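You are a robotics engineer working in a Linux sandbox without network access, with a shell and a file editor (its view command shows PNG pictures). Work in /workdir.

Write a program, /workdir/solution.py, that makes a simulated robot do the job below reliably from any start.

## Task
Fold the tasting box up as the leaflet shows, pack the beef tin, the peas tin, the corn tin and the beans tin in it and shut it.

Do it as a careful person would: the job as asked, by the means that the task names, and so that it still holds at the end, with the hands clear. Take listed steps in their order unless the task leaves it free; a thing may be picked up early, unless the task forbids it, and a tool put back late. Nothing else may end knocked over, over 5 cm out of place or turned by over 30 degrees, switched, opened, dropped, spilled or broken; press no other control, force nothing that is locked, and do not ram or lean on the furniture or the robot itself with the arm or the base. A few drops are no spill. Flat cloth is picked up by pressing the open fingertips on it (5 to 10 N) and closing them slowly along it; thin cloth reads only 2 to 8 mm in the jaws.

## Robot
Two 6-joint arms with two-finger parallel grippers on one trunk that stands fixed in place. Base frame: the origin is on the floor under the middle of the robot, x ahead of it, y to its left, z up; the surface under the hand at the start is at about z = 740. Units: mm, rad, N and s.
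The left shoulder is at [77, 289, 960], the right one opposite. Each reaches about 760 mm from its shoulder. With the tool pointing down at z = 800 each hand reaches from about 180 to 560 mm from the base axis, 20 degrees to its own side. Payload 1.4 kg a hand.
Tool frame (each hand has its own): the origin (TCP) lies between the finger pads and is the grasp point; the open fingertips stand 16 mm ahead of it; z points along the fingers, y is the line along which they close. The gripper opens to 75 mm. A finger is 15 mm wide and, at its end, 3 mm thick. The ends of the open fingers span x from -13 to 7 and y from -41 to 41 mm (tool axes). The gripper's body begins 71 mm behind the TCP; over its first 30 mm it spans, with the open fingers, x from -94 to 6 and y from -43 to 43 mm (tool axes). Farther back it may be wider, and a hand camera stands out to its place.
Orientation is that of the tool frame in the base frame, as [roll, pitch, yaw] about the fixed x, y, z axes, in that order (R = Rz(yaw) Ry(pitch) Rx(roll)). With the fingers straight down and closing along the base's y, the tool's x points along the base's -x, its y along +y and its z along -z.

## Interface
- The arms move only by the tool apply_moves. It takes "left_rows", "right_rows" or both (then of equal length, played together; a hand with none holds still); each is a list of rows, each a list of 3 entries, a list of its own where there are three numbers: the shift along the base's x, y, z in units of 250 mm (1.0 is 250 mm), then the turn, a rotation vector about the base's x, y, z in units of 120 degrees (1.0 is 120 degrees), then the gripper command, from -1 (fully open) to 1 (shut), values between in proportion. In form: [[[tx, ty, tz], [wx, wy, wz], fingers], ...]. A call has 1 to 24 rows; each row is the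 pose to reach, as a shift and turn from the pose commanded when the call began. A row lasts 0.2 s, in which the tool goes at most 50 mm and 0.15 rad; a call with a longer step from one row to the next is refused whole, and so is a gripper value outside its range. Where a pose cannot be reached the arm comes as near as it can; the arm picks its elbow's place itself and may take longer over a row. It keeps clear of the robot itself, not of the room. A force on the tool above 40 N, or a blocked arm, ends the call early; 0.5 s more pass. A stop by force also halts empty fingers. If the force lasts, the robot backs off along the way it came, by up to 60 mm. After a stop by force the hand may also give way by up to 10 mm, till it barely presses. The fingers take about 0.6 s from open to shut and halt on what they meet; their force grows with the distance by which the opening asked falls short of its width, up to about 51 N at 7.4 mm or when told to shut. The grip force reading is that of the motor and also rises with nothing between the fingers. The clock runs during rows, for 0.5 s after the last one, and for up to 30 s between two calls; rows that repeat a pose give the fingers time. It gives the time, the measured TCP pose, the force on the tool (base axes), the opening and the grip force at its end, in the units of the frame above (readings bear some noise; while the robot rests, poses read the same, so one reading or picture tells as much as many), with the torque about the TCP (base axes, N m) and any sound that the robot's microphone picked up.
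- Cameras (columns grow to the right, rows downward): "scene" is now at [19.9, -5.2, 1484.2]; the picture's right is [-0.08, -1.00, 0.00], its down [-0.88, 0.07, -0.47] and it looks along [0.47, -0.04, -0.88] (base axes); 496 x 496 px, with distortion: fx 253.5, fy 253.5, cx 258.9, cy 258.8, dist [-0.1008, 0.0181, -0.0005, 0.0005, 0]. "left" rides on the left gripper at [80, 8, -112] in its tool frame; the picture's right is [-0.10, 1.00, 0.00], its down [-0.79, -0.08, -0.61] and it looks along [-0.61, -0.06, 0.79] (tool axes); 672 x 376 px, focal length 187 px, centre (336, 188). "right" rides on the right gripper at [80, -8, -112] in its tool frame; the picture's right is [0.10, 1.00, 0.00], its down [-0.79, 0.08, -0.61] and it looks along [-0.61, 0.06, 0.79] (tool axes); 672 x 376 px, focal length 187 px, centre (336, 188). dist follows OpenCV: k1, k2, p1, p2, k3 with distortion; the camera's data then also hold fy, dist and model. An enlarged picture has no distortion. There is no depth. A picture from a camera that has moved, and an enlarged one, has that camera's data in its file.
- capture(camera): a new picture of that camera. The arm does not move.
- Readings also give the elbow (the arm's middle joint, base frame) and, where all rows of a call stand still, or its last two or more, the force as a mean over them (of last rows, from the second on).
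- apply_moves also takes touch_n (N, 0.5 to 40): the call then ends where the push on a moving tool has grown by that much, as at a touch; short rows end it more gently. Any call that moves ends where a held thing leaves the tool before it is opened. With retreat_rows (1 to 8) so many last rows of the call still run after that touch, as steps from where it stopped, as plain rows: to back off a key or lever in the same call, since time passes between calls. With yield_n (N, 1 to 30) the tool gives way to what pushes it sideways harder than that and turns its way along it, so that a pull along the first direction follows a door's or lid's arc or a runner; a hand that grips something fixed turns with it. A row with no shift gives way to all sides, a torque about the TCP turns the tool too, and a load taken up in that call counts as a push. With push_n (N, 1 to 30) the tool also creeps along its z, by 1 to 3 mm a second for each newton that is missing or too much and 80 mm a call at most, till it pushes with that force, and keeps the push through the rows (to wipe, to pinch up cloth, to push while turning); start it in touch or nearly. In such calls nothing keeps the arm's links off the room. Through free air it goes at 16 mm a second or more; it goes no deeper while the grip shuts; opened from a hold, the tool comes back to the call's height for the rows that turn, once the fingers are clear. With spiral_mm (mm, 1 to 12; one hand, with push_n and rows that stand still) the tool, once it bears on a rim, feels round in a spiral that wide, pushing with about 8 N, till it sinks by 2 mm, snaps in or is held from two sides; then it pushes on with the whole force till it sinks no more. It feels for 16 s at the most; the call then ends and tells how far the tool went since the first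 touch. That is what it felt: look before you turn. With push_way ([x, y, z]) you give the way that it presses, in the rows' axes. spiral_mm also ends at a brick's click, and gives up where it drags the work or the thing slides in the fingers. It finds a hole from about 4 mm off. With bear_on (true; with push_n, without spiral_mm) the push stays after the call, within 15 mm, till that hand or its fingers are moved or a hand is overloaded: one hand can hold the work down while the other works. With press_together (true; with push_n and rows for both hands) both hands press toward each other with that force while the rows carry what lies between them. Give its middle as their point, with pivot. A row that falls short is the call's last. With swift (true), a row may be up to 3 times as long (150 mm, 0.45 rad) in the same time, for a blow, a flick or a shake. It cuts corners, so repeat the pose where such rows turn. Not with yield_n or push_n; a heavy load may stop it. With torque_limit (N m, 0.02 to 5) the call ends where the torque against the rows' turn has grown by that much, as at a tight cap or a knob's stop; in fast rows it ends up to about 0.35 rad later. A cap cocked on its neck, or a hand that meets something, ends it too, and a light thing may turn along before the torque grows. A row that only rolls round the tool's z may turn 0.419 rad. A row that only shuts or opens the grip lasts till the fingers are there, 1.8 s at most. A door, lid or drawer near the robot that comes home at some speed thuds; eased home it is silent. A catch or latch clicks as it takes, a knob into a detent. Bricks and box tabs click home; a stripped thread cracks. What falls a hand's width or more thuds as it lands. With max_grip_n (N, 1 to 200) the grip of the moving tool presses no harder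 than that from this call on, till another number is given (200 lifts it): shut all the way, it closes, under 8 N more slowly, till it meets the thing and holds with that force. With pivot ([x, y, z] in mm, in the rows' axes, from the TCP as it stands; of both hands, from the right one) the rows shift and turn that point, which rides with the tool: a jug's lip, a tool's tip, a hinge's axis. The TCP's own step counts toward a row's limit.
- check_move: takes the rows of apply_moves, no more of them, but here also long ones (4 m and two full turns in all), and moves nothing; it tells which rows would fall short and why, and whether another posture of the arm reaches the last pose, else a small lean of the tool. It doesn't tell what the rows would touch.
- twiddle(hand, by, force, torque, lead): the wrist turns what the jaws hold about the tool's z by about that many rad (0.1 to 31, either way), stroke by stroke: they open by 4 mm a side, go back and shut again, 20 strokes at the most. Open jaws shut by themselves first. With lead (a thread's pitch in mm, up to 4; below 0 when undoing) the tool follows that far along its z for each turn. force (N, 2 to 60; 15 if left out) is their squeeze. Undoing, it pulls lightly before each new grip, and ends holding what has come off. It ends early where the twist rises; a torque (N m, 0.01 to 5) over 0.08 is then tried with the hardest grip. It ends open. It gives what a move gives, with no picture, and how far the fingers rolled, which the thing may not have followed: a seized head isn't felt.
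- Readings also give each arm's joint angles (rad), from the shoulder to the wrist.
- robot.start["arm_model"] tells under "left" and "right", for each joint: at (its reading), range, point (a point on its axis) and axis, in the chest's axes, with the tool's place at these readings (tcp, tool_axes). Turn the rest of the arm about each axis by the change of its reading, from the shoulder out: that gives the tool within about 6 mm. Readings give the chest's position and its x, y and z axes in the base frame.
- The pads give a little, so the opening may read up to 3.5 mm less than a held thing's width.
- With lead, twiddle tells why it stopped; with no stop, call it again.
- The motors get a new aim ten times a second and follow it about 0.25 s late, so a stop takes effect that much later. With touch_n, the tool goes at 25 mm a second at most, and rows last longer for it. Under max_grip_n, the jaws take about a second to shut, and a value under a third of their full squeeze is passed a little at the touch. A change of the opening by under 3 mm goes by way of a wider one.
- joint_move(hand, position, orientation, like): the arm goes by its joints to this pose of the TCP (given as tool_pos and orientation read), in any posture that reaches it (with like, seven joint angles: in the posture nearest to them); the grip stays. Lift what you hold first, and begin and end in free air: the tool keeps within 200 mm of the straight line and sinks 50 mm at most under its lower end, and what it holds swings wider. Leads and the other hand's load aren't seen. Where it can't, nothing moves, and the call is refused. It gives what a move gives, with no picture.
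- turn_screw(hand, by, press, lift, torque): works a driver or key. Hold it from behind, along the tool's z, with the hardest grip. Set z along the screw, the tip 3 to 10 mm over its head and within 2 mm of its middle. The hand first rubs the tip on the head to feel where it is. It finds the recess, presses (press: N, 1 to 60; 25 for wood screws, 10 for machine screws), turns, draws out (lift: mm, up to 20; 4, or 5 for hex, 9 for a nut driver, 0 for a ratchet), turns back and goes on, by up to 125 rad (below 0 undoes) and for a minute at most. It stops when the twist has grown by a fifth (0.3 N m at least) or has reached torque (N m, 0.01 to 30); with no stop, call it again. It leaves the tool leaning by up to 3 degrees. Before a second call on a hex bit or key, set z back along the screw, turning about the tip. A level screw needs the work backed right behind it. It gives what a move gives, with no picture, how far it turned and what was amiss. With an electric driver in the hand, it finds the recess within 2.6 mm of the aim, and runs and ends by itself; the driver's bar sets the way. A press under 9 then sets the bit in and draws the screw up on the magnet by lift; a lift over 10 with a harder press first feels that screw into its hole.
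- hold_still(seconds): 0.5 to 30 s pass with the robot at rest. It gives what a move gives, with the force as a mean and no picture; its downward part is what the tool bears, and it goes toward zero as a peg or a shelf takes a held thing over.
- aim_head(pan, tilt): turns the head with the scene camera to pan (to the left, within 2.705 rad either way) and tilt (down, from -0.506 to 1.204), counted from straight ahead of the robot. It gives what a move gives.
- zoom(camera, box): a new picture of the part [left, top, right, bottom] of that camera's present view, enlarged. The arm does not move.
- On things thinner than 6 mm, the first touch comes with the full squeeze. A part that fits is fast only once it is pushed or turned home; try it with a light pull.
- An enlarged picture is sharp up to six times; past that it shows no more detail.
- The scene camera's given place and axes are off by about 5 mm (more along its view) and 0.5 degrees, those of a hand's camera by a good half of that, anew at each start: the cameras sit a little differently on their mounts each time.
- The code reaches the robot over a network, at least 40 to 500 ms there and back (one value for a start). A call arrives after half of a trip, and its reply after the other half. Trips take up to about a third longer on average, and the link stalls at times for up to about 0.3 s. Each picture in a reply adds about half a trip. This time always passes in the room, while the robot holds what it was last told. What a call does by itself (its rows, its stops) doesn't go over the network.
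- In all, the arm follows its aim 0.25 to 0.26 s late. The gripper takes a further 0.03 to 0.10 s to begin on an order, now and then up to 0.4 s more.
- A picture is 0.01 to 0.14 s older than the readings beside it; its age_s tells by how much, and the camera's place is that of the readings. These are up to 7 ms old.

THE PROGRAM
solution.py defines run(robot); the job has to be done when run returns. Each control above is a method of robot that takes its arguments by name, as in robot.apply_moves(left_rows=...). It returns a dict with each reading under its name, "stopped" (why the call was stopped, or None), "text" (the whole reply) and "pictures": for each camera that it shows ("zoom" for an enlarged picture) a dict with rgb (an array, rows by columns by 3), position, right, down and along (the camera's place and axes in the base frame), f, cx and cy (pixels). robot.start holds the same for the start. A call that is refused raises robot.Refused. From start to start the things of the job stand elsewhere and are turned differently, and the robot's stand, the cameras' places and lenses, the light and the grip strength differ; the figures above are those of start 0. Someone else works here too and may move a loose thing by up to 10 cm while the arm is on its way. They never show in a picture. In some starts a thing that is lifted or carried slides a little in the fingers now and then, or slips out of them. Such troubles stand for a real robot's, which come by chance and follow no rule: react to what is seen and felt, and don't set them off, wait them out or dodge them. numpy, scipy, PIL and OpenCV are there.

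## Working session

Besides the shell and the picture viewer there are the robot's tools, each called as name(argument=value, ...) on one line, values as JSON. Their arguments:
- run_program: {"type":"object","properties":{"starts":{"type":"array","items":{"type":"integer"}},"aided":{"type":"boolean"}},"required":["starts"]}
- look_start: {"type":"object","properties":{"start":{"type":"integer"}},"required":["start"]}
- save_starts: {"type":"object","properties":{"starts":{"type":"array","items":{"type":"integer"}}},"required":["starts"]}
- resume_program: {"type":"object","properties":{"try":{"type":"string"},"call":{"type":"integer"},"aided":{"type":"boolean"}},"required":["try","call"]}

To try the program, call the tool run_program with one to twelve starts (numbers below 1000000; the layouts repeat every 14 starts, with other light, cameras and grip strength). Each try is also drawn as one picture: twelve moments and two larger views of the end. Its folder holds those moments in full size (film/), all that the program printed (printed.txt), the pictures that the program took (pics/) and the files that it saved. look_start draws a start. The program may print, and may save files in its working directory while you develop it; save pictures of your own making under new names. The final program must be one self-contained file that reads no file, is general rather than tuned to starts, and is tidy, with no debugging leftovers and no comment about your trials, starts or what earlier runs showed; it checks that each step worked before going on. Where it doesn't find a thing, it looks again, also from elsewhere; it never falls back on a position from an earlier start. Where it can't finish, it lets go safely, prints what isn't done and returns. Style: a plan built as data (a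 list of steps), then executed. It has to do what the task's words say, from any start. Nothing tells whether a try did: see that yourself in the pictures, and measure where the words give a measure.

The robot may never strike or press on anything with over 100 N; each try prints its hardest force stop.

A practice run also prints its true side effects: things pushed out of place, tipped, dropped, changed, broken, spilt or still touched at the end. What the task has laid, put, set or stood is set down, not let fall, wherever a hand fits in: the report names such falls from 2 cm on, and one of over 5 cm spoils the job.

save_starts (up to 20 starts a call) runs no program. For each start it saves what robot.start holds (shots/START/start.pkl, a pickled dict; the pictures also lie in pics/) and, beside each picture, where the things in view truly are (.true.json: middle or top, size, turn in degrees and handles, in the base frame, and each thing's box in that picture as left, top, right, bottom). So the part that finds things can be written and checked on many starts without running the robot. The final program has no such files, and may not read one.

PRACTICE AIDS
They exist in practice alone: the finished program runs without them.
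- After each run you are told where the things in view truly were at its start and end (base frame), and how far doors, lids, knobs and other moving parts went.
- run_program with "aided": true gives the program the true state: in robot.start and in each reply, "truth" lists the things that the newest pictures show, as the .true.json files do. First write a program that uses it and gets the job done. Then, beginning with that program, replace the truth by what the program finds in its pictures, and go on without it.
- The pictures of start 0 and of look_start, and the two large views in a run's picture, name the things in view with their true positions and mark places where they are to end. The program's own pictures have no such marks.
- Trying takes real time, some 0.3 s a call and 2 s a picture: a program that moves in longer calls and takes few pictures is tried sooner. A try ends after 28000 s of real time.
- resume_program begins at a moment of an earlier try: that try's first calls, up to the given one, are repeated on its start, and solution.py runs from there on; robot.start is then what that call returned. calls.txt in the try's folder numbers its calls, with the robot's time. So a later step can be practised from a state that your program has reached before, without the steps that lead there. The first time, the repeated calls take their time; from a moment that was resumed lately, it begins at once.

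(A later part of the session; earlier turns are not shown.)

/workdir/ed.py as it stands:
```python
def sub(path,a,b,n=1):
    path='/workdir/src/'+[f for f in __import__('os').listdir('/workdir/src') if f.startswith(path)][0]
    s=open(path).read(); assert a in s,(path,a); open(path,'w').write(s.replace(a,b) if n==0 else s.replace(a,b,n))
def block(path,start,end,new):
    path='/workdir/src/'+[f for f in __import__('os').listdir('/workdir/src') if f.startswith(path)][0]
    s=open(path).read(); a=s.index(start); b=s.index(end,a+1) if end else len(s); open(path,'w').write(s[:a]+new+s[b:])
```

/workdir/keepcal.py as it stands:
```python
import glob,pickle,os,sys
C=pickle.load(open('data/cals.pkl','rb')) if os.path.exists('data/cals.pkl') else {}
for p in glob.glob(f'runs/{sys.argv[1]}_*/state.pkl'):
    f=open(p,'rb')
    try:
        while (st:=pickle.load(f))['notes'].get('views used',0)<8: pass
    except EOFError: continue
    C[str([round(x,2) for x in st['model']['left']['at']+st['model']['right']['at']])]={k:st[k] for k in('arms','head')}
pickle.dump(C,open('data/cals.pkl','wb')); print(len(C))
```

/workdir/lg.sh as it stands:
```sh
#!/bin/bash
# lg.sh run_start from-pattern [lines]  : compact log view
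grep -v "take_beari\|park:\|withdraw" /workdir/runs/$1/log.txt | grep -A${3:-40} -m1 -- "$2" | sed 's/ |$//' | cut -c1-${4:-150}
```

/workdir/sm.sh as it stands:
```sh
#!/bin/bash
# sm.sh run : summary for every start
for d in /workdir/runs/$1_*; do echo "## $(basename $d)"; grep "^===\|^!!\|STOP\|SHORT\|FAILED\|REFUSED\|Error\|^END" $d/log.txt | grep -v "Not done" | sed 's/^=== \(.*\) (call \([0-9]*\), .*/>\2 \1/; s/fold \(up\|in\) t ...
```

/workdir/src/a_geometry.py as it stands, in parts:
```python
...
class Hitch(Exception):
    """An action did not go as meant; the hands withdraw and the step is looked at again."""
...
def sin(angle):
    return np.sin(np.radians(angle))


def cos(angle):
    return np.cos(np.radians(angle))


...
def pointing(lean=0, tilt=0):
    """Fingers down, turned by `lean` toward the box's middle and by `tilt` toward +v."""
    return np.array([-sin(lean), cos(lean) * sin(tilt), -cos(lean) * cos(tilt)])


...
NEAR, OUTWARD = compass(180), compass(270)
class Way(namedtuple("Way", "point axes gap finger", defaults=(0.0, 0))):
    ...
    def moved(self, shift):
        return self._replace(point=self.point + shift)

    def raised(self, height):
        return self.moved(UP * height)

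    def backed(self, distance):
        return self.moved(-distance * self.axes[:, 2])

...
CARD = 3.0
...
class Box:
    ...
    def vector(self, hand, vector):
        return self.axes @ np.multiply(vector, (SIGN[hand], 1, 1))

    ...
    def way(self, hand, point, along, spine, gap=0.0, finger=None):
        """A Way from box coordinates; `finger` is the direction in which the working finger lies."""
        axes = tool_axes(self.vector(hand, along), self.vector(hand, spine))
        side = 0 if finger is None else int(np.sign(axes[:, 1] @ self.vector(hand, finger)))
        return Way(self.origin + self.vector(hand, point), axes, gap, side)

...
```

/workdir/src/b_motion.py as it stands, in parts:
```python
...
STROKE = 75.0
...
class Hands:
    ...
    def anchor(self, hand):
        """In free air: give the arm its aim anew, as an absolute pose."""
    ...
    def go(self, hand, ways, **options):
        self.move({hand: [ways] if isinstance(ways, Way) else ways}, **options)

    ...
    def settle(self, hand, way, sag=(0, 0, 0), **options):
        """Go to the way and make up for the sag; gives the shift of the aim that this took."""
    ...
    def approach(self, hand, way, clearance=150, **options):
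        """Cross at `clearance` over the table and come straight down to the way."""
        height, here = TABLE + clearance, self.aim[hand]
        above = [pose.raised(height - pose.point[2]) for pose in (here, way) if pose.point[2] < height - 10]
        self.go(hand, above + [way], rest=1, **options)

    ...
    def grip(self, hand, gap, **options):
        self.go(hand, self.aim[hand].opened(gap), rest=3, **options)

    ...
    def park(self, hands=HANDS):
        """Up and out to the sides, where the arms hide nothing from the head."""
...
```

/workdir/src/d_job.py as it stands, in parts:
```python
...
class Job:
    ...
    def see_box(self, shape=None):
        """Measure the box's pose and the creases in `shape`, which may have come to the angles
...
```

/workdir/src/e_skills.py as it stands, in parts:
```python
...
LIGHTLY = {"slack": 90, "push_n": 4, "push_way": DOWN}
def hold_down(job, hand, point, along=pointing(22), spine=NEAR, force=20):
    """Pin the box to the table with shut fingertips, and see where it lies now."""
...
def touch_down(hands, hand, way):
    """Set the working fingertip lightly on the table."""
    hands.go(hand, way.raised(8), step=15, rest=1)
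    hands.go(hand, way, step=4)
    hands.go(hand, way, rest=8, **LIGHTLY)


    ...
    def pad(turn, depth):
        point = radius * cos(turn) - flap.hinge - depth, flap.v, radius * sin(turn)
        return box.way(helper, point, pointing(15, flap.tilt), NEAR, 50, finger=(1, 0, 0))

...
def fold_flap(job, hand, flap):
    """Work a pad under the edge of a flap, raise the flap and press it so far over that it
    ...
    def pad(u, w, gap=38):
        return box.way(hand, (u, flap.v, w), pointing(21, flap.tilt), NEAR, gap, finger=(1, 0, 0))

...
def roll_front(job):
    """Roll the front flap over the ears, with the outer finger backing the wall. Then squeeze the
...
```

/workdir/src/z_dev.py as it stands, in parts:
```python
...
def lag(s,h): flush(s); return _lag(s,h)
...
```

```bash
cd /workdir && python3 keepcal.py 067 | tail -2
python3 - <<'EOF'
from ed import *
block('e','''    hands.approach(helper, outside.raised(60), clearance=110)''','def fold_flap(','''    hands.approach(helper, outside.raised(60), clearance=110)
    for _ in range(3):
        touch_down(hands, helper, outside)
        hands.go(helper, pad(0, 28), step=6, **LIGHTLY)
        hands.go(helper, pad(8, 28), step=5, slack=90)
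        hands.go(helper, [pad(turn, 28) for turn in (16, 24, 32, 42)], step=12, slack=90)
        held = box.vector(helper, (1, 0, 0)) @ hands.lag(helper) > 7
        hands.go(helper, [pad(32, 28), pad(24, 22), pad(16, 12), outside.raised(50)], step=20, slack=90)
        hands.anchor(helper)
        if held:
            break
    hands.go(hand, hands.aim[hand].raised(24), step=4, slack=90)
    hands.park()
    if not held:
        raise Hitch("the card keeps slipping off the finger")


''')
block('e','def raise_front(','def roll_front(','''def loosen_front(job):
    """Pin the front wall to the table and tip the tray up by its right side, so that the wall keeps a bend."""
    hands, hand, helper = job.hands, "right", "left"
    box = hold_down(job, helper, (3, -83), pointing(12, 20))

    def pinch(turn, gap=0):
        point = 88, -74 + 102 * cos(turn) - 28 * sin(turn), CARD / 2 + 102 * sin(turn) + 28 * cos(turn)
        return box.way(hand, point, pointing(6, 0.7 * turn), NEAR, gap)

    start = pinch(0, 44).moved(box.vector(hand, (4, 0, 0)))
    hands.approach(hand, start.raised(45))
    sag = hands.settle(hand, start, step=15)
    hands.go(hand, pinch(0).moved(sag), rest=5, max_grip_n=25)
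    hands.go(hand, [pinch(turn).moved(sag).raised(turn / 6) for turn in (10, 20, 30, 40, 48)], step=10, rest=1)
    hands.go(hand, [pinch(turn).moved(sag) for turn in (40, 30, 18)], step=15)
    hands.go(helper, hands.aim[helper].backed(80), step=15, slack=90)
    hands.go(hand, [pinch(turn).moved(sag) for turn in (9, 0)], step=10)
    hands.grip(hand, 44, max_grip_n=200)
    hands.park()


def raise_front(job):
    """Work a pad under the long front flap and swing it up against the ears."""
    hands, hand = job.hands, "right"
    loosen_front(job)
    job.see_box({"front wall": 18, "right side": 80})
    box = hold_down(job, "left", (35, -5))

    def swung(angle, radius, lean, tilt, gap):
        point = 20, -74 - radius * cos(angle), CARD / 2 + radius * sin(angle)
        return box.way(hand, point, pointing(lean, tilt), OUTWARD, gap, finger=(0, -1, 0))

    hands.approach(hand, swung(25, 116, 18, 4, STROKE), clearance=90)
    hands.go(hand, swung(6, 106, 18, 4, STROKE), step=15, rest=1)
    for stage in ((9, 85, 18, 8, 75), (18, 77, 18, 14, 75), (28, 77, 18, 17, 75), (40, 77, 18, 17, 65), (55, 77, 18, 17, 55),
                  (70, 77, 18, 17, 45), (85, 76, 20, 17, 35), (100, 74, 25, 17, 30), (112, 72, 25, 17, 30)):
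        hands.go(hand, swung(*stage), step=10, slack=60)
    hands.go(hand, [swung(angle, radius, 25, 17, gap) for angle, radius, gap in (
        (90, 76, 30), (65, 76, 40), (45, 80, 50), (40, 115, 60), (55, 150, 60))])


''')
EOF
./mk.py CHECK=True TRUE_ANGLES=True TRUE_TINS=True TRIES=3 cals=1
```

```text
8
```

run_program(starts=[0,3,10,2,1], aided=true)

```text
start 0: the program ran to its end; ended at 680 s after 584 calls; force stops 2, the hardest at 48 N; side effects: none; picture: runs/068_start0/film.png
truly, at the start (base frame, mm): tasting box middle [467.0, -88.0, 741.0], turned -124.0 degrees; beef tin middle [390.0, 220.0, 750.0], turned 71.0 degrees; tasting box inside top [469.0, -89.0, 743.0], turned -124.0 degrees; peas tin middle [533.0, 219.0, 750.0], turned 160.0 degrees; corn tin middle [274.0, -228.0, 750.0], turned -139.0 degrees; beans tin middle [407.0, -279.0, 750.0], turned -158.0 degrees; tasting box right front ear middle [323.0, -124.0, 741.0], turned to -0.0 degrees (shut 90.0, open 0.0); tasting box right side middle [406.0, -180.0, 741.0], turned to 0.0 degrees (shut 90.0, open 0.0); tasting box inner wall middle [342.0, -4.0, 741.0], turned to 0.0 degrees (shut 90.0, open 0.0); tasting box front wall middle [386.0, -34.0, 741.0], turned to -0.0 degrees (shut 90.0, open 0.0); tasting box wall top middle [364.0, -19.0, 741.0], turned to -0.0 degrees (shut 90.0, open 0.0); tasting box left front ear middle [445.0, 59.0, 741.0], turned to -0.0 degrees (shut 90.0, open 0.0); tasting box right back ear middle [487.0, -234.0, 741.0], turned to 0.0 degrees (shut 90.0, open 0.0); tasting box back wall middle [549.0, -143.0, 741.0], turned to -0.0 degrees (shut 90.0, open 0.0); tasting box left side middle [529.0, 3.0, 741.0],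 turned to 0.0 degrees (shut 90.0, open 0.0); tasting box right lid wing middle [573.0, -279.0, 741.0], turned to 0.0 degrees (shut 90.0, open 0.0)
truly, at the end (base frame, mm): tasting box middle [377.0, -40.0, 742.0], turned -119.0 degrees; beef tin middle [390.0, 220.0, 750.0], turned 71.0 degrees; tasting box inside top [379.0, -40.0, 743.0], turned -119.0 degrees; peas tin middle [500.0, 271.0, 750.0], turned 167.0 degrees; corn tin middle [331.0, -360.0, 750.0], turned -172.0 degrees; beans tin middle [407.0, -279.0, 750.0], turned -158.0 degrees; tasting box right side middle [334.0, -117.0, 765.0], turned to 83.6 degrees (shut 90.0, open 0.0); tasting box right lid wing middle [498.0, -221.0, 742.0], turned to 1.0 degrees (shut 90.0, open 0.0); tasting box right back ear middle [408.0, -128.0, 768.0], turned to 91.7 degrees (shut 90.0, open 0.0); tasting box right front ear middle [283.0, -56.0, 768.0], turned to 83.3 degrees (shut 90.0, open 0.0); cup bracket middle [559.0, -655.0, 744.0], turned -90.0 degrees; catch beaker middle [616.0, -540.0, 779.0], turned -90.0 degrees; tasting box left front ear middle [342.0, 49.0, 768.0], turned to 82.9 degrees (shut 90.0, open 0.0)
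truly, parts that move: tasting box right front ear turns from 90 (shut) to 0 (open) degrees: -0 at the start, -29.4 to 132.5 on the way, 83.3 at the end; tasting box right side turns from 90 (shut) to 0 (open) degrees: 0 at the start, 0 to 147.4 on the way, 83.6 at the end; tasting box inner wall turns from 90 (shut) to 0 (open) degrees: 0 at the start, 0 to 62.3 on the way, 32.7 at the end; tasting box front wall turns from 90 (shut) to 0 (open) degrees: -0 at the start, -0 to 98.9 on the way, 55.7 at the end; tasting box wall top turns from 90 (shut) to 0 (open) degrees: -0 at the start, -0.1 to 96.6 on the way, 57 at the end; tasting box left front ear turns from 90 (shut) to 0 (open) degrees: -0 at the start, -25.8 to 134.5 on the way, 82.9 at the end; tasting box right back ear turns from 90 (shut) to 0 (open) degrees: 0 at the start, -29.4 to 172 on the way, 91.7 at the end; tasting box back wall turns from 90 (shut) to 0 (open) degrees: -0 at the start, -1.5 to 13.4 on the way, -0 at the end
roll the inner wall down into its slots: stopped in row 2 (right hand): the force on the tool passed its limit at 48 N (the readings are from after the stop); the commanded pose is now the measured one
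roll the inner wall down into its slots: stopped in row 2 (right hand): the force on the tool passed its limit at 44 N (the readings are from after the stop); the commanded pose is now the measured one
Not done: roll the inner wall down into its slots; fold the lid's right wing; fold the lid's left wing; raise the back wall; fold the tuck flap; pack the beef tin; pack the peas tin; pack the corn tin; pack the beans tin; shut the lid

start 3: the program ran to its end; ended at 955 s after 693 calls; force stops 2, the hardest at 46 N; side effects: none; picture: runs/068_start3/film.png
truly, at the start (base frame, mm): tasting box middle [362.0, 69.0, 741.0], turned -96.0 degrees; beef tin middle [397.0, 423.0, 750.0], turned -14.0 degrees; tasting box inside top [364.0, 69.0, 743.0], turned -96.0 degrees; peas tin middle [481.0, 334.0, 750.0], turned -24.0 degrees; corn tin middle [393.0, -199.0, 750.0], turned 69.0 degrees; beans tin middle [522.0, -176.0, 750.0], turned -7.0 degrees; tasting box right front ear middle [252.0, -30.0, 741.0], turned to -0.0 degrees (shut 90.0, open 0.0); tasting box right side middle [351.0, -41.0, 741.0], turned to 0.0 degrees (shut 90.0, open 0.0); tasting box front wall middle [265.0, 79.0, 741.0], turned to -0.0 degrees (shut 90.0, open 0.0); tasting box wall top middle [238.0, 81.0, 741.0], turned to -0.0 degrees (shut 90.0, open 0.0); tasting box inner wall middle [212.0, 84.0, 741.0], turned to -0.0 degrees (shut 90.0, open 0.0); tasting box left front ear middle [274.0, 188.0, 741.0], turned to -0.0 degrees (shut 90.0, open 0.0); tasting box left side middle [374.0, 178.0, 741.0], turned to 0.0 degrees (shut 90.0, open 0.0); tasting box right back ear middle [448.0, -50.0, 741.0], turned to 0.0 degrees (shut 90.0, open 0.0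); tasting box left back ear middle [470.0, 168.0, 741.0], turned to 0.0 degrees (shut 90.0, open 0.0); tasting box back wall middle [460.0, 59.0, 741.0], turned to -0.0 degrees (shut 90.0, open 0.0)
truly, at the end (base frame, mm): tasting box middle [348.0, -27.0, 741.0], turned -98.0 degrees; beef tin middle [397.0, 423.0, 750.0], turned -14.0 degrees; tasting box inside top [350.0, -27.0, 743.0], turned -98.0 degrees; peas tin middle [481.0, 334.0, 750.0], turned -24.0 degrees; corn tin middle [394.0, -240.0, 750.0], turned 62.0 degrees; beans tin middle [509.0, -253.0, 750.0], turned -3.0 degrees; cup bracket middle [559.0, -555.0, 744.0], turned -90.0 degrees; tasting box right side middle [336.0, -116.0, 765.0], turned to 82.0 degrees (shut 90.0, open 0.0); catch beaker middle [616.0, -440.0, 779.0], turned -90.0 degrees; tasting box right front ear middle [266.0, -77.0, 769.0], turned to 83.0 degrees (shut 90.0, open 0.0); tasting box right back ear middle [407.0, -99.0, 768.0], turned to 96.8 degrees (shut 90.0, open 0.0); tasting box left front ear middle [283.0, 51.0, 774.0], turned to 82.3 degrees (shut 90.0, open 0.0); tasting box left side middle [361.0, 68.0, 763.0], turned to 68.2 degrees (shut 90.0, open 0.0); tasting box right lid wing middle [526.0, -152.0, 742.0], turned to 0.9 degrees (shut 90.0, open 0.0); tasting box inner wall middle [269.0, -16.0, 804.0], turned to 28.0 degrees (shut 90.0, open 0.0); tasting box wall top middle [252.0, -14.0, 785.0], turned to 50.9 degrees (shut 90.0, open 0.0)
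truly, parts that move: tasting box right front ear turns from 90 (shut) to 0 (open) degrees: -0 at the start, -15.9 to 141.4 on the way, 83 at the end; tasting box right side turns from 90 (shut) to 0 (open) degrees: 0 at the start, 0 to 142 on the way, 82 at the end; tasting box front wall turns from 90 (shut) to 0 (open) degrees: -0 at the start, -0 to 102.2 on the way, 58.5 at the end; tasting box wall top turns from 90 (shut) to 0 (open) degrees: -0 at the start, -0 to 96.3 on the way, 50.9 at the end; tasting box inner wall turns from 90 (shut) to 0 (open) degrees: -0 at the start, -0 to 55 on the way, 28 at the end; tasting box left front ear turns from 90 (shut) to 0 (open) degrees: -0 at the start, -27.9 to 142.6 on the way, 82.3 at the end; tasting box left side turns from 90 (shut) to 0 (open) degrees: 0 at the start, 0 to 146.8 on the way, 68.2 at the end; tasting box right back ear turns from 90 (shut) to 0 (open) degrees: 0 at the start, -15.9 to 172 on the way, 96.8 at the end
roll the inner wall down into its slots: stopped in row 3 (right hand): the force on the tool passed its limit at 46 N (the readings are from after the stop); the commanded pose is now the measured one
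roll the inner wall down into its slots: stopped in row 2 (right hand): the force on the tool passed its limit at 44 N (the readings are from after the stop); the commanded pose is now the measured one
Not done: roll the inner wall down into its slots; fold the lid's right wing; fold the lid's left wing; raise the back wall; fold the tuck flap; pack the beef tin; pack the peas tin; pack the corn tin; pack the beans tin; shut the lid

start 10: the program ran to its end; ended at 571 s after 548 calls; force stops 3, the hardest at 45 N; side effects: none; picture: runs/068_start10/film.png
truly, at the start (base frame, mm): tasting box middle [403.0, 40.0, 741.0], turned -86.0 degrees; beef tin middle [214.0, 257.0, 750.0], turned 88.0 degrees; tasting box inside top [405.0, 40.0, 743.0], turned -86.0 degrees; peas tin middle [488.0, 292.0, 750.0], turned 14.0 degrees; corn tin middle [229.0, -272.0, 750.0], turned -59.0 degrees; beans tin middle [345.0, -193.0, 750.0], turned -159.0 degrees; tasting box right front ear middle [311.0, -77.0, 741.0], turned to -0.0 degrees (shut 90.0, open 0.0); tasting box right side middle [410.0, -70.0, 741.0], turned to 0.0 degrees (shut 90.0, open 0.0); tasting box left front ear middle [296.0, 143.0, 741.0], turned to -0.0 degrees (shut 90.0, open 0.0); tasting box right back ear middle [507.0, -63.0, 741.0], turned to 0.0 degrees (shut 90.0, open 0.0); tasting box left side middle [396.0, 150.0, 741.0], turned to 0.0 degrees (shut 90.0, open 0.0); tasting box front wall middle [306.0, 33.0, 741.0], turned to -0.0 degrees (shut 90.0, open 0.0); tasting box wall top middle [279.0, 31.0, 741.0], turned to -0.0 degrees (shut 90.0, open 0.0); tasting box inner wall middle [252.0, 30.0, 741.0], turned to 0.0 degrees (shut 90.0, open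 0.0); tasting box back wall middle [501.0, 46.0, 741.0], turned to -0.0 degrees (shut 90.0, open 0.0); tasting box left back ear middle [493.0, 156.0, 741.0], turned to 0.0 degrees (shut 90.0, open 0.0)
truly, at the end (base frame, mm): tasting box middle [416.0, 8.0, 741.0], turned -86.0 degrees; beef tin middle [340.0, 238.0, 750.0], turned 92.0 degrees; tasting box inside top [418.0, 8.0, 743.0], turned -86.0 degrees; peas tin middle [488.0, 292.0, 750.0], turned 14.0 degrees; corn tin middle [339.0, -349.0, 750.0], turned -79.0 degrees; beans tin middle [342.0, -234.0, 750.0], turned -168.0 degrees; cup bracket middle [509.0, -605.0, 744.0], turned -90.0 degrees; catch beaker middle [566.0, -490.0, 779.0], turned -90.0 degrees; tasting box left side middle [410.0, 98.0, 765.0], turned to 80.8 degrees (shut 90.0, open 0.0); tasting box left front ear middle [337.0, 64.0, 769.0], turned to 81.1 degrees (shut 90.0, open 0.0); tasting box right front ear middle [346.0, -59.0, 769.0], turned to 81.5 degrees (shut 90.0, open 0.0); tasting box right side middle [422.0, -82.0, 765.0], turned to 81.3 degrees (shut 90.0, open 0.0); stand leg middle [681.0, -470.0, 813.0], turned 90.0 degrees
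truly, parts that move: tasting box right front ear turns from 90 (shut) to 0 (open) degrees: -0 at the start, -27.9 to 132.3 on the way, 81.5 at the end; tasting box right side turns from 90 (shut) to 0 (open) degrees: 0 at the start, 0 to 146.6 on the way, 81.3 at the end; tasting box left front ear turns from 90 (shut) to 0 (open) degrees: -0 at the start, -23 to 131.6 on the way, 81.1 at the end; tasting box right back ear turns from 90 (shut) to 0 (open) degrees: 0 at the start, -27.8 to 172 on the way, 96.3 at the end; tasting box left side turns from 90 (shut) to 0 (open) degrees: 0 at the start, 0 to 144.9 on the way, 80.8 at the end; tasting box front wall turns from 90 (shut) to 0 (open) degrees: -0 at the start, -0 to 98.6 on the way, 61.5 at the end; tasting box wall top turns from 90 (shut) to 0 (open) degrees: -0 at the start, -0 to 56.9 on the way, 29.5 at the end; tasting box inner wall turns from 90 (shut) to 0 (open) degrees: 0 at the start, 0 to 63.5 on the way, 32.2 at the end
roll the inner wall down into its slots: stopped in row 3 (right hand): the force on the tool passed its limit at 45 N (the readings are from after the stop); the commanded pose is now the measured one
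roll the inner wall down into its slots: stopped in row 2 (right hand): the force on the tool passed its limit at 44 N (the readings are from after the stop); the commanded pose is now the measured one
roll the inner wall down into its slots: stopped in row 3 (right hand): the force on the tool passed its limit at 40 N (the readings are from after the stop); the commanded pose is now the measured one
Not done: roll the inner wall down into its slots; fold the lid's right wing; fold the lid's left wing; raise the back wall; fold the tuck flap; pack the beef tin; pack the peas tin; pack the corn tin; pack the beans tin; shut the lid

start 2: the program ran to its end; ended at 1137 s after 1048 calls; force stops 1, the hardest at 40 N; side effects: none; picture: runs/068_start2/film.png
truly, at the start (base frame, mm): tasting box middle [469.0, 47.0, 741.0], turned -73.0 degrees; beef tin middle [424.0, 276.0, 750.0], turned -141.0 degrees; tasting box inside top [470.0, 48.0, 743.0], turned -73.0 degrees; peas tin middle [556.0, 457.0, 750.0], turned 115.0 degrees; corn tin middle [488.0, -162.0, 750.0], turned -126.0 degrees; beans tin middle [650.0, -127.0, 750.0], turned -62.0 degrees; tasting box left side middle [436.0, 152.0, 741.0], turned to 0.0 degrees (shut 90.0, open 0.0); tasting box left front ear middle [341.0, 123.0, 741.0], turned to -0.0 degrees (shut 90.0, open 0.0); tasting box left back ear middle [529.0, 181.0, 741.0], turned to 0.0 degrees (shut 90.0, open 0.0); tasting box front wall middle [375.0, 18.0, 741.0], turned to -0.0 degrees (shut 90.0, open 0.0); tasting box wall top middle [350.0, 10.0, 741.0], turned to -0.0 degrees (shut 90.0, open 0.0); tasting box inner wall middle [324.0, 2.0, 741.0], turned to 0.0 degrees (shut 90.0, open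 0.0); tasting box back wall middle [562.0, 76.0, 741.0], turned to -0.0 degrees (shut 90.0, open 0.0); tasting box left lid wing middle [624.0, 200.0, 741.0], turned to 0.0 degrees (shut 90.0, open 0.0); tasting box lid middle [650.0, 104.0, 741.0], turned to 0.0 degrees (shut 90.0, open 0.0); tasting box right side middle [502.0, -58.0, 741.0], turned to 0.0 degrees (shut 90.0, open 0.0)
truly, at the end (base frame, mm): tasting box middle [358.0, -1.0, 741.0], turned -89.0 degrees; beef tin middle [397.0, 40.0, 753.0], turned 92.0 degrees; tasting box inside top [360.0, -1.0, 743.0], turned -89.0 degrees; peas tin middle [332.0, 37.0, 753.0], turned 91.0 degrees; tasting box right side middle [360.0, -87.0, 765.0], turned to 89.7 degrees (shut 90.0, open 0.0); tasting box right lid wing middle [365.0, -82.0, 768.0], turned to 91.0 degrees (shut 90.0, open 0.0); tasting box left side middle [357.0, 86.0, 765.0], turned to 89.7 degrees (shut 90.0, open 0.0); tasting box right front ear middle [289.0, -60.0, 765.0], turned to 89.6 degrees (shut 90.0, open 0.0); tasting box left lid wing middle [361.0, 80.0, 768.0], turned to 95.5 degrees (shut 90.0, open 0.0); cup bracket middle [609.0, -555.0, 744.0], turned -90.0 degrees; tasting box left front ear middle [286.0, 55.0, 765.0], turned to 89.6 degrees (shut 90.0, open 0.0); tasting box right back ear middle [430.0, -59.0, 765.0], turned to 90.1 degrees (shut 90.0, open 0.0); catch beaker middle [666.0, -440.0, 779.0], turned -90.0 degrees; tasting box left back ear middle [428.0, 61.0, 765.0], turned to 89.6 degrees (shut 90.0, open 0.0); tasting box wall top middle [287.0, -2.0, 789.0], turned to 86.7 degrees (shut 90.0, open 0.0)
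truly, parts that move: tasting box left side turns from 90 (shut) to 0 (open) degrees: 0 at the start, -0.1 to 144.6 on the way, 89.7 at the end; tasting box left front ear turns from 90 (shut) to 0 (open) degrees: -0 at the start, -22.2 to 132.3 on the way, 89.6 at the end; tasting box left back ear turns from 90 (shut) to 0 (open) degrees: 0 at the start, -22.2 to 172 on the way, 89.6 at the end; tasting box front wall turns from 90 (shut) to 0 (open) degrees: -0 at the start, -0 to 97.8 on the way, 89.4 at the end; tasting box wall top turns from 90 (shut) to 0 (open) degrees: -0 at the start, -0 to 87 on the way, 86.7 at the end; tasting box inner wall turns from 90 (shut) to 0 (open) degrees: 0 at the start, 0 to 100.4 on the way, 92.4 at the end; tasting box back wall turns from 90 (shut) to 0 (open) degrees: -0 at the start, -1.5 to 90.5 on the way, 86.7 at the end; tasting box left lid wing turns from 90 (shut) to 0 (open) degrees: 0 at the start, 0 to 170.7 on the way, 95.5 at the end
roll the inner wall down into its slots: stopped in row 3 (right hand): the force on the tool passed its limit at 40 N (the readings are from after the stop); the commanded pose is now the measured one
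The box is folded, packed and shut.

start 1: the program ran to its end; ended at 594 s after 553 calls; force stops 3, the hardest at 50 N; side effects: none; picture: runs/068_start1/film.png
truly, at the start (base frame, mm): tasting box middle [331.0, -46.0, 741.0], turned -88.0 degrees; beef tin middle [201.0, 180.0, 750.0], turned -178.0 degrees; tasting box inside top [333.0, -46.0, 743.0], turned -88.0 degrees; peas tin middle [455.0, 154.0, 750.0], turned 141.0 degrees; corn tin middle [505.0, -322.0, 750.0], turned -162.0 degrees; beans tin middle [352.0, -255.0, 750.0], turned 107.0 degrees; tasting box left front ear middle [227.0, 60.0, 741.0], turned to -0.0 degrees (shut 90.0, open 0.0); tasting box left side middle [327.0, 64.0, 741.0], turned to 0.0 degrees (shut 90.0, open 0.0); tasting box front wall middle [233.0, -50.0, 741.0], turned to -0.0 degrees (shut 90.0, open 0.0); tasting box wall top middle [207.0, -51.0, 741.0], turned to -0.0 degrees (shut 90.0, open 0.0); tasting box inner wall middle [180.0, -52.0, 741.0], turned to 0.0 degrees (shut 90.0, open 0.0); tasting box right side middle [335.0, -156.0, 741.0], turned to 0.0 degrees (shut 90.0, open 0.0); tasting box left back ear middle [424.0, 68.0, 741.0], turned to 0.0 degrees (shut 90.0, open 0.0); tasting box right front ear middle [235.0, -160.0, 741.0], turned to -0.0 degrees (shut 90.0, open 0.0); tasting box back wall middle [429.0, -42.0, 741.0], turned to -0.0 degrees (shut 90.0, open 0.0); tasting box right back ear middle [432.0, -152.0, 741.0], turned to 0.0 degrees (shut 90.0, open 0.0)
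truly, at the end (base frame, mm): tasting box middle [405.0, -12.0, 742.0], turned -90.0 degrees; beef tin middle [342.0, 239.0, 750.0], turned -149.0 degrees; tasting box inside top [407.0, -12.0, 743.0], turned -90.0 degrees; peas tin middle [453.0, 240.0, 750.0], turned 154.0 degrees; corn tin middle [505.0, -322.0, 750.0], turned -162.0 degrees; beans tin middle [352.0, -255.0, 750.0], turned 107.0 degrees; catch beaker middle [566.0, -540.0, 779.0], turned -90.0 degrees; cup bracket middle [509.0, -655.0, 744.0], turned -90.0 degrees; tasting box right side middle [406.0, -102.0, 765.0], turned to 80.7 degrees (shut 90.0, open 0.0); tasting box right front ear middle [330.0, -74.0, 769.0], turned to 80.9 degrees (shut 90.0, open 0.0); tasting box left side middle [404.0, 78.0, 765.0], turned to 80.5 degrees (shut 90.0, open 0.0); tasting box left front ear middle [329.0, 49.0, 769.0], turned to 80.9 degrees (shut 90.0, open 0.0); tasting box inner wall middle [311.0, -13.0, 808.0], turned to 31.1 degrees (shut 90.0, open 0.0); tasting box wall top middle [303.0, -13.0, 783.0], turned to 27.3 degrees (shut 90.0, open 0.0); tasting box right back ear middle [476.0, -76.0, 769.0], turned to 90.4 degrees (shut 90.0, open 0.0); stand leg middle [681.0, -520.0, 813.0], turned 90.0 degrees
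truly, parts that move: tasting box left front ear turns from 90 (shut) to 0 (open) degrees: -0 at the start, -26.7 to 133.9 on the way, 80.9 at the end; tasting box left side turns from 90 (shut) to 0 (open) degrees: 0 at the start, 0 to 146.1 on the way, 80.5 at the end; tasting box front wall turns from 90 (shut) to 0 (open) degrees: -0 at the start, -0 to 98.4 on the way, 58.7 at the end; tasting box wall top turns from 90 (shut) to 0 (open) degrees: -0 at the start, -0 to 54.8 on the way, 27.3 at the end; tasting box inner wall turns from 90 (shut) to 0 (open) degrees: 0 at the start, 0 to 58.3 on the way, 31.1 at the end; tasting box right side turns from 90 (shut) to 0 (open) degrees: 0 at the start, 0 to 147.4 on the way, 80.7 at the end; tasting box left back ear turns from 90 (shut) to 0 (open) degrees: 0 at the start, -26.7 to 172 on the way, 91.3 at the end; tasting box right front ear turns from 90 (shut) to 0 (open) degrees: -0 at the start, -29.2 to 133.5 on the way, 80.9 at the end
roll the inner wall down into its slots: stopped in row 3 (right hand): the force on the tool passed its limit at 41 N (the readings are from after the stop); the commanded pose is now the measured one
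roll the inner wall down into its slots: stopped in row 2 (right hand): the force on the tool passed its limit at 50 N (the readings are from after the stop); the commanded pose is now the measured one
roll the inner wall down into its slots: stopped in row 3 (right hand): the force on the tool passed its limit at 49 N (the readings are from after the stop); the commanded pose is now the measured one
Not done: roll the inner wall down into its slots; fold the lid's right wing; fold the lid's left wing; raise the back wall; fold the tuck flap; pack the beef tin; pack the peas tin; pack the corn tin; pack the beans tin; shut the lid
```

View /workdir/runs/068_start2/film.png

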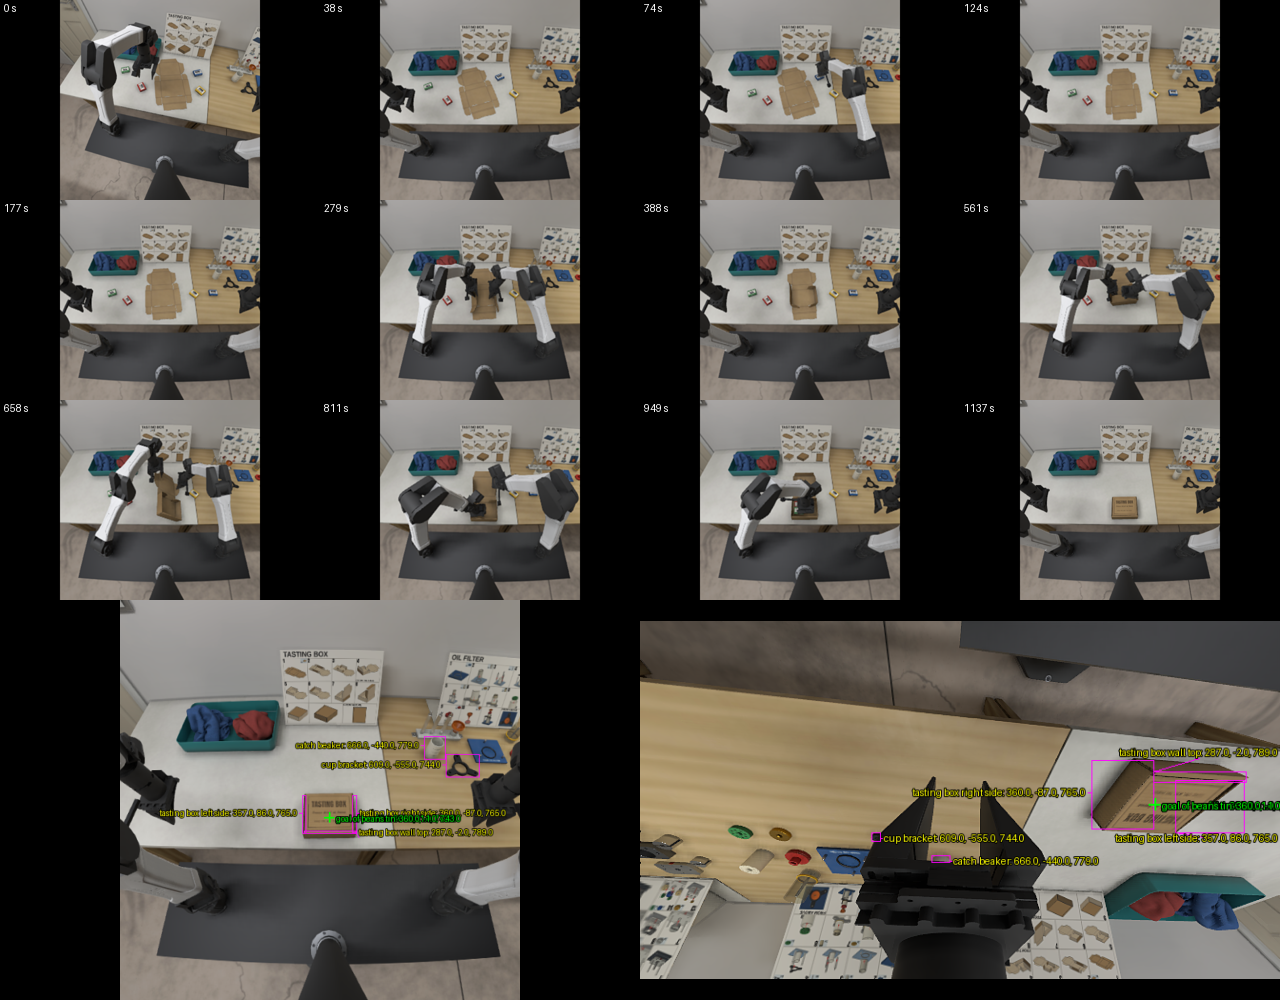

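```bash
cd /workdir; ./lg.sh 068_start10 "roll the inner" 21 150 | grep -v hold_down | sed 's/roll_front://; s/stopped in row.*passed//' | cut -c1-120;  ./lg.sh 068_start0 "roll the inner" 24 150 | grep -v hold_down | sed 's/roll_front://; s/stopped in row.*passed//' | cut -c1-120
```

```text
=== roll the inner wall down into its slots (call 446, 693 s real, 460 s robot)
[453] SEE [402.2,14.2,0.4] d[0.2,0.2,0.4] mis0.8  1s
[455] 1235 r p[44,-163,118] e[6,-1,-2] F[3,-1,-2] o0
[457] 1239 r p[37,-128,57] e[-1,0,1] F[2,-2,0] o0 | LFE=76 RFE=76 RS=70 FW=58
[459] 1241 r p[38,-101,74] e[0,-1,1] F[2,-3,1] o0 | LFE=83 RFE=83 FW=73
[461] 1241 r p[38,-78,77] e[0,-4,0] F[2,-3,1] o0 | LFE=89 RFE=89 WT=3 FW=88
[463] 1241 r p[39,-62,74] e[1,-7,-1] F[2,-6,3] o0 | LFE=108 RFE=107 WT=9 IW=6 FW=96 box[402,13,1]
[465] 1244 r p[39,-62,61] e[1,-3,1] F[1,-2,6] o40 | LFE=116 RFE=114 LBE=88 WT=36 IW=13 box[404,12,2]
[467] 1244 r p[40,-57,51] e[2,0,3] F[3,-7,12] o44 | LFE=126 LS=74 RFE=126 RS=73 WT=50 IW=15 FW=98
[469] 1244 r p[41,-57,44] e[3,0,8] F[8,-12,30] o44 | LFE=128 RFE=129 WT=51
[471] 1244 r p[40,-53,50] e[2,4,19] F[4,-6,17] o37 | LS=75 RFE=131 WT=53 STOP  i
!! roll the inner wall down into its slots:  its limit at 45 N (the readings are from after
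[480] SEE [415.8,11.5,3.6] d[-0.2,0.5,-0.4] mis0.5 FW=60/64 WT=-6/27 IW=11/4 LS=77/74 LFE=77/77 RS=74/74 RFE=76/77 8s
[487] SEE [409.0,10.8,3.9] d[-7.0,-0.2,-0.1] mis1.2 FW=64/55 1s
[489] 1235 r p[43,-163,117] e[5,-1,-3] F[1,-1,0] o0
[491] 1239 r p[37,-125,56] e[-1,3,1] F[2,-3,0] o0
=== roll the inner wall down into its slots (call 417, 727 s real, 503 s robot)
[424] SEE [408.2,-1.2,-7.4] d[1.2,2.8,0.6] mis0.5  2s
[426] 1235 r p[42,-164,117] e[4,-2,-3] F[4,-1,0] o0
[428] 1239 r p[39,-129,55] e[1,-1,0] F[1,-2,-1] o0 | RS=71 RFE=76 LFE=76 FW=58
[430] 1241 r p[38,-102,72] e[0,-2,-1] F[1,-2,-2] o0 | RFE=83 LFE=83 FW=73
[432] 1241 r p[38,-78,78] e[0,-4,0] F[2,-3,0] o0 | RFE=89 LFE=89 WT=3 FW=87
[434] 1241 r p[38,-62,74] e[0,-8,0] F[3,-6,3] o0 | RFE=109 LFE=109 WT=9 FW=96 IW=7
[436] 1244 r p[39,-63,62] e[1,-4,2] F[2,-2,7] o40 | RFE=115 LFE=116 LBE=92 WT=37 IW=13 box[409,-7,-7]
[438] 1244 r p[40,-58,52] e[2,-1,4] F[3,-6,14] o44 | RS=73 RFE=128 LFE=126 WT=50 FW=99
[440] 1244 r p[41,-58,45] e[3,-1,9] F[9,-14,32] o44 | RFE=130 LFE=129 LS=74 WT=52 IW=15 BW=0
[442] 1244 r p[40,-58,50] e[2,-1,19] F[3,-5,15] o45 | RFE=132 LFE=131 WT=56 STOP stopped in row 2 (right hand): the forc
!! roll the inner wall down into its slots:  its limit at 48 N (the readings are from after
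[451] SEE [417.8,-3.2,-5.5] d[0.8,5.8,-0.5] mis0.5 FW=57/65 WT=90/29 IW=90/1 LS=79/74 LFE=78/77 RS=71/74 RFE=76/77 8s
[458] SEE [415.8,-5.2,-4.8] d[-1.2,3.8,0.2] mis1.5 FW=65/56 2s
[460] 1235 r p[42,-164,120] e[4,-2,0] F[2,-1,-1] o0
[462] 1239 r p[36,-125,57] e[-2,3,2] F[2,-1,1] o0
[464] 1241 r p[37,-100,74] e[-1,0,1] F[1,-2,1] o0 | RFE=80 LFE=79 FW=61
[466] 1241 r p[38,-74,79] e[0,0,1] F[1,-3,0] o0 | RFE=86 LFE=86 FW=80
[468] 1241 r p[39,-57,75] e[1,-3,0] F[2,-4,1] o0 | RFE=97 LFE=98 WT=33 FW=90
```

```bash
cd /workdir
./sm.sh 068 70 900 | sed -n '/start2/,+1p' | sed 's/(call.*//'; grep -B14 -A6 -m1 "HEARD" runs/068_start2/log.txt | sed 's/roll_front://; s/stopped in row.*passed//' | cut -c1-110; grep "SEE" runs/068_start2/log.txt | tail -22 | grep "=" | sed 's/SEE \[[^]]*\]//' | cut -c1-110
```

```text
## 068_start2
>6 take the bearings of the hands;>15 right side;>201 left side;>269 right front ear;>291 right back ear;>319 left front ear;>341 left back ear;>369 raise the front wall;>437 roll the inner wall down into its slots;[462] roll_front:1244 r LFE=127 LS=76 WT=56 STOP stopped in row 3 (rig;!! roll the inner wall down into its slots: stopped in row 3 (right ha;[515] roll_front:1256 r LS=88 WT=71 IW=99 STOP stopped in row 2 (right;[519] roll_front:1256 r RS=89 WT=78 IW=100 STOP stopped in row 2 (righ;>542 fold the lid's right wing;>634 fold the lid's left wing;>708 raise the back wall;>746 fold the tuck flap;>790 pack the beef tin;>832 pack the peas tin;>873 pack the corn tin;>915 pack the beans tin;>959 shut the lid;!! The box is folded, packed and shut.;END call 1048, 1693 s real {'LFE': 90, 'LS': 90, 'LBE': 90, 'RFE': 90,;
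[492] 1244 r p[39,-56,53] e[1,1,5] F[2,-3,9] o45 | LFE=112 LS=81 RFE=112 RS=81 WT=59 IW=14
[494] 1244 r p[38,-56,44] e[0,1,8] F[4,-8,17] o45 | LS=83 RS=83 WT=50 IW=38
[496] 1244 r p[39,-55,43] e[1,2,12] F[5,-10,27] o38 | FW=92 WT=48 IW=47
[498] 1244 r p[37,-58,38] e[-1,1,14] F[5,-6,30] o36 | LFE=109 LS=84 RFE=109 RS=84 WT=39 IW=60
[500] 1244 r p[38,-63,34] e[0,-1,16] F[7,-7,35] o31 | LFE=104 RFE=104 WT=19 IW=90
[502] 1247 l p[-51,-10,62] e[4,5,-18] F[1,3,-2] o0 | LFE=90 LS=86 RFE=89 RS=87 FW=88 WT=56 box[475,11,8]
[505] 1249 l p[-58,-72,79] e[-3,-4,-1] F[2,3,0] o0 |
[507] 1250 l p[-55,-68,63] e[0,0,3] F[0,0,2] o0 |
[509] 1250 l p[-56,-69,60] e[-1,-1,2] F[0,1,1] o0 |
[511] 1253 l p[-55,-71,47] e[0,-3,-10] F[-6,1,16] o0 | WT=59 IW=88
[513] 1254 r p[37,-58,7] e[-1,6,2] F[0,-2,0] o30 | WT=68 IW=86 box[474,9,7]
[515] 1256 r p[35,-63,6] e[-3,7,1] F[1,0,-1] o18 | LS=88 WT=71 IW=99 STOP stopped in row 2 (right hand): the h
[517] 1256 r p[35,-64,5] e[-3,6,1] F[-1,5,-1] o17 | WT=74 IW=97
[519] 1256 r p[36,-67,5] e[-2,3,1] F[0,1,0] o12 | RS=89 WT=78 IW=100 STOP stopped in row 2 (right hand): the h
[521] 1256 r p[36,-67,4] e[-2,3,0] F[-1,4,0] o12 | WT=81 IW=98 HEARD click, click
[523] 1256 r p[36,-68,4] e[-2,2,0] F[-1,1,0] o10 | FW=90
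[525] 1256 r p[36,-68,4] e[-2,2,0] F[1,1,0] o9 |
[527] 1256 r p[36,-68,4] e[-2,2,0] F[1,1,0] o9 |
[529] 1257 r p[37,-71,4] e[-1,-1,0] F[-1,0,0] o30 |
[531] 1260 r p[61,-67,61] e[-2,3,-3] F[0,0,-1] o30 |
[533] 1261 l p[-52,-69,43] e[3,2,-4] F[-6,2,22] o0 | WT=85 IW=94
[478]  d[-8.8,-4.0,0.5] mis1.1 FW=63/54 1s
[542]  d[-1.5,-3.5,0.5] mis0.5 FW=99/89 WT=90/87 IW=90/92 LS=91/89 LFE=90/90 RS=90/89 RFE=90/90 7s
[560]  d[-0.2,-4.5,0.4] mis0.3 RS=92/89 2s
[597]  d[0.0,-3.5,0.2] mis0.5 RW=-0/8 1s
[634]  d[-0.5,-4.0,0.1] mis0.7 RW=97/97 2s
[671]  d[0.2,-3.2,0.1] mis0.6 LW=-0/8 2s
[708]  d[-1.2,-3.5,0.1] mis0.7 LW=98/96 2s
[746]  d[-0.2,-3.8,0.1] mis0.5 BW=37/31 LID=-8/-0 RW=96/91 3s
[790]  d[0.5,-3.5,-0.1] mis0.4 BW=21/79 LID=6/-1 TK=62/64 5s
[831]  d[0.0,-3.8,-0.3] mis0.3 BW=20/29 LID=9/-1 6s
[914]  d[-0.2,-4.0,-0.4] mis0.7 RBE=93/83 1s
[980]  d[0.0,-4.0,-0.3] mis0.4 BW=83/90 LID=24/14 TK=64/85 LBE=83/90 RBE=83/90 3s
[987]  d[-1.0,-5.0,-0.5] mis0.1 BW=93/90 LID=52/56 3s
[1024]  d[-0.8,-5.0,-0.1] mis1.4 LID=83/86 TK=84/91 2s
[1048]  d[0.2,-3.0,0.3] mis0.6 BW=90/90 LID=86/95 TK=91/85 3s
```

```bash
cd /workdir && grep "loosen_fro\|raise_fron" runs/068_start3/log.txt | sed 's/loosen_fro://; s/raise_fron://' | cut -c1-120 | sed -n '3,12p;18,22p'; for s in 0 1 2 3 10; do echo "s$s: $(grep 'loosen:1095' runs/068_start$s/log.txt | sed 's/.*loosen:109\([0-9]\) \(.\) p\[\([^]]*\)\] e\[\([^]]*\)\].*|/\2 e\4/; s/ box.*//; s/ \(BW\|FW\|LID\|WT\|IW\)=[-0-9]*//g' | tr '\n' ';' | cut -c1-230)"; done
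```

```text
[399] 1190 r p[93,28,29] e[2,1,2] F[0,0,1] o44 |
[401] 1191 r p[89,27,28] e[2,-1,0] F[-1,1,0] o9 | RS=78
[403] 1192 r p[88,-29,100] e[1,-2,-2] F[0,0,-1] o0 | LS=77 RS=82 box[402,-2,-2] STOP stopped in row 11 (right hand): the
[405] 1192 r p[88,-29,100] e[1,-2,-1] F[-3,2,1] o0 |
[407] 1193 r p[85,20,59] e[-2,6,2] F[1,-3,0] o0 |
[409] 1194 l p[-15,-104,68] e[4,7,-4] F[1,2,0] o0 | FW=7
[411] 1195 r p[86,30,28] e[-1,3,0] F[3,-4,0] o0 |
[413] 1196 r p[86,30,28] e[-1,2,1] F[0,-1,1] o44 | RS=72 box[402,-13,-2]
[427] 1211 r p[22,-142,54] e[2,0,1] F[0,-1,1] o73 |
[429] 1212 r p[22,-142,17] e[2,0,1] F[0,-1,2] o73 |
[441] 1215 r p[20,-78,80] e[0,1,0] F[1,-1,0] o46 |
[443] 1215 r p[23,-65,82] e[3,-1,0] F[1,-1,-1] o36 |
[445] 1215 r p[22,-47,79] e[2,0,0] F[-1,0,2] o30 |
[447] 1215 r p[23,-35,72] e[3,-2,0] F[2,-2,0] o30 |
[449] 1216 r p[13,-129,134] e[-7,2,0] F[0,0,-3] o60 |
s0: 
s1: 
s2: 
s3: 
s10: 
```

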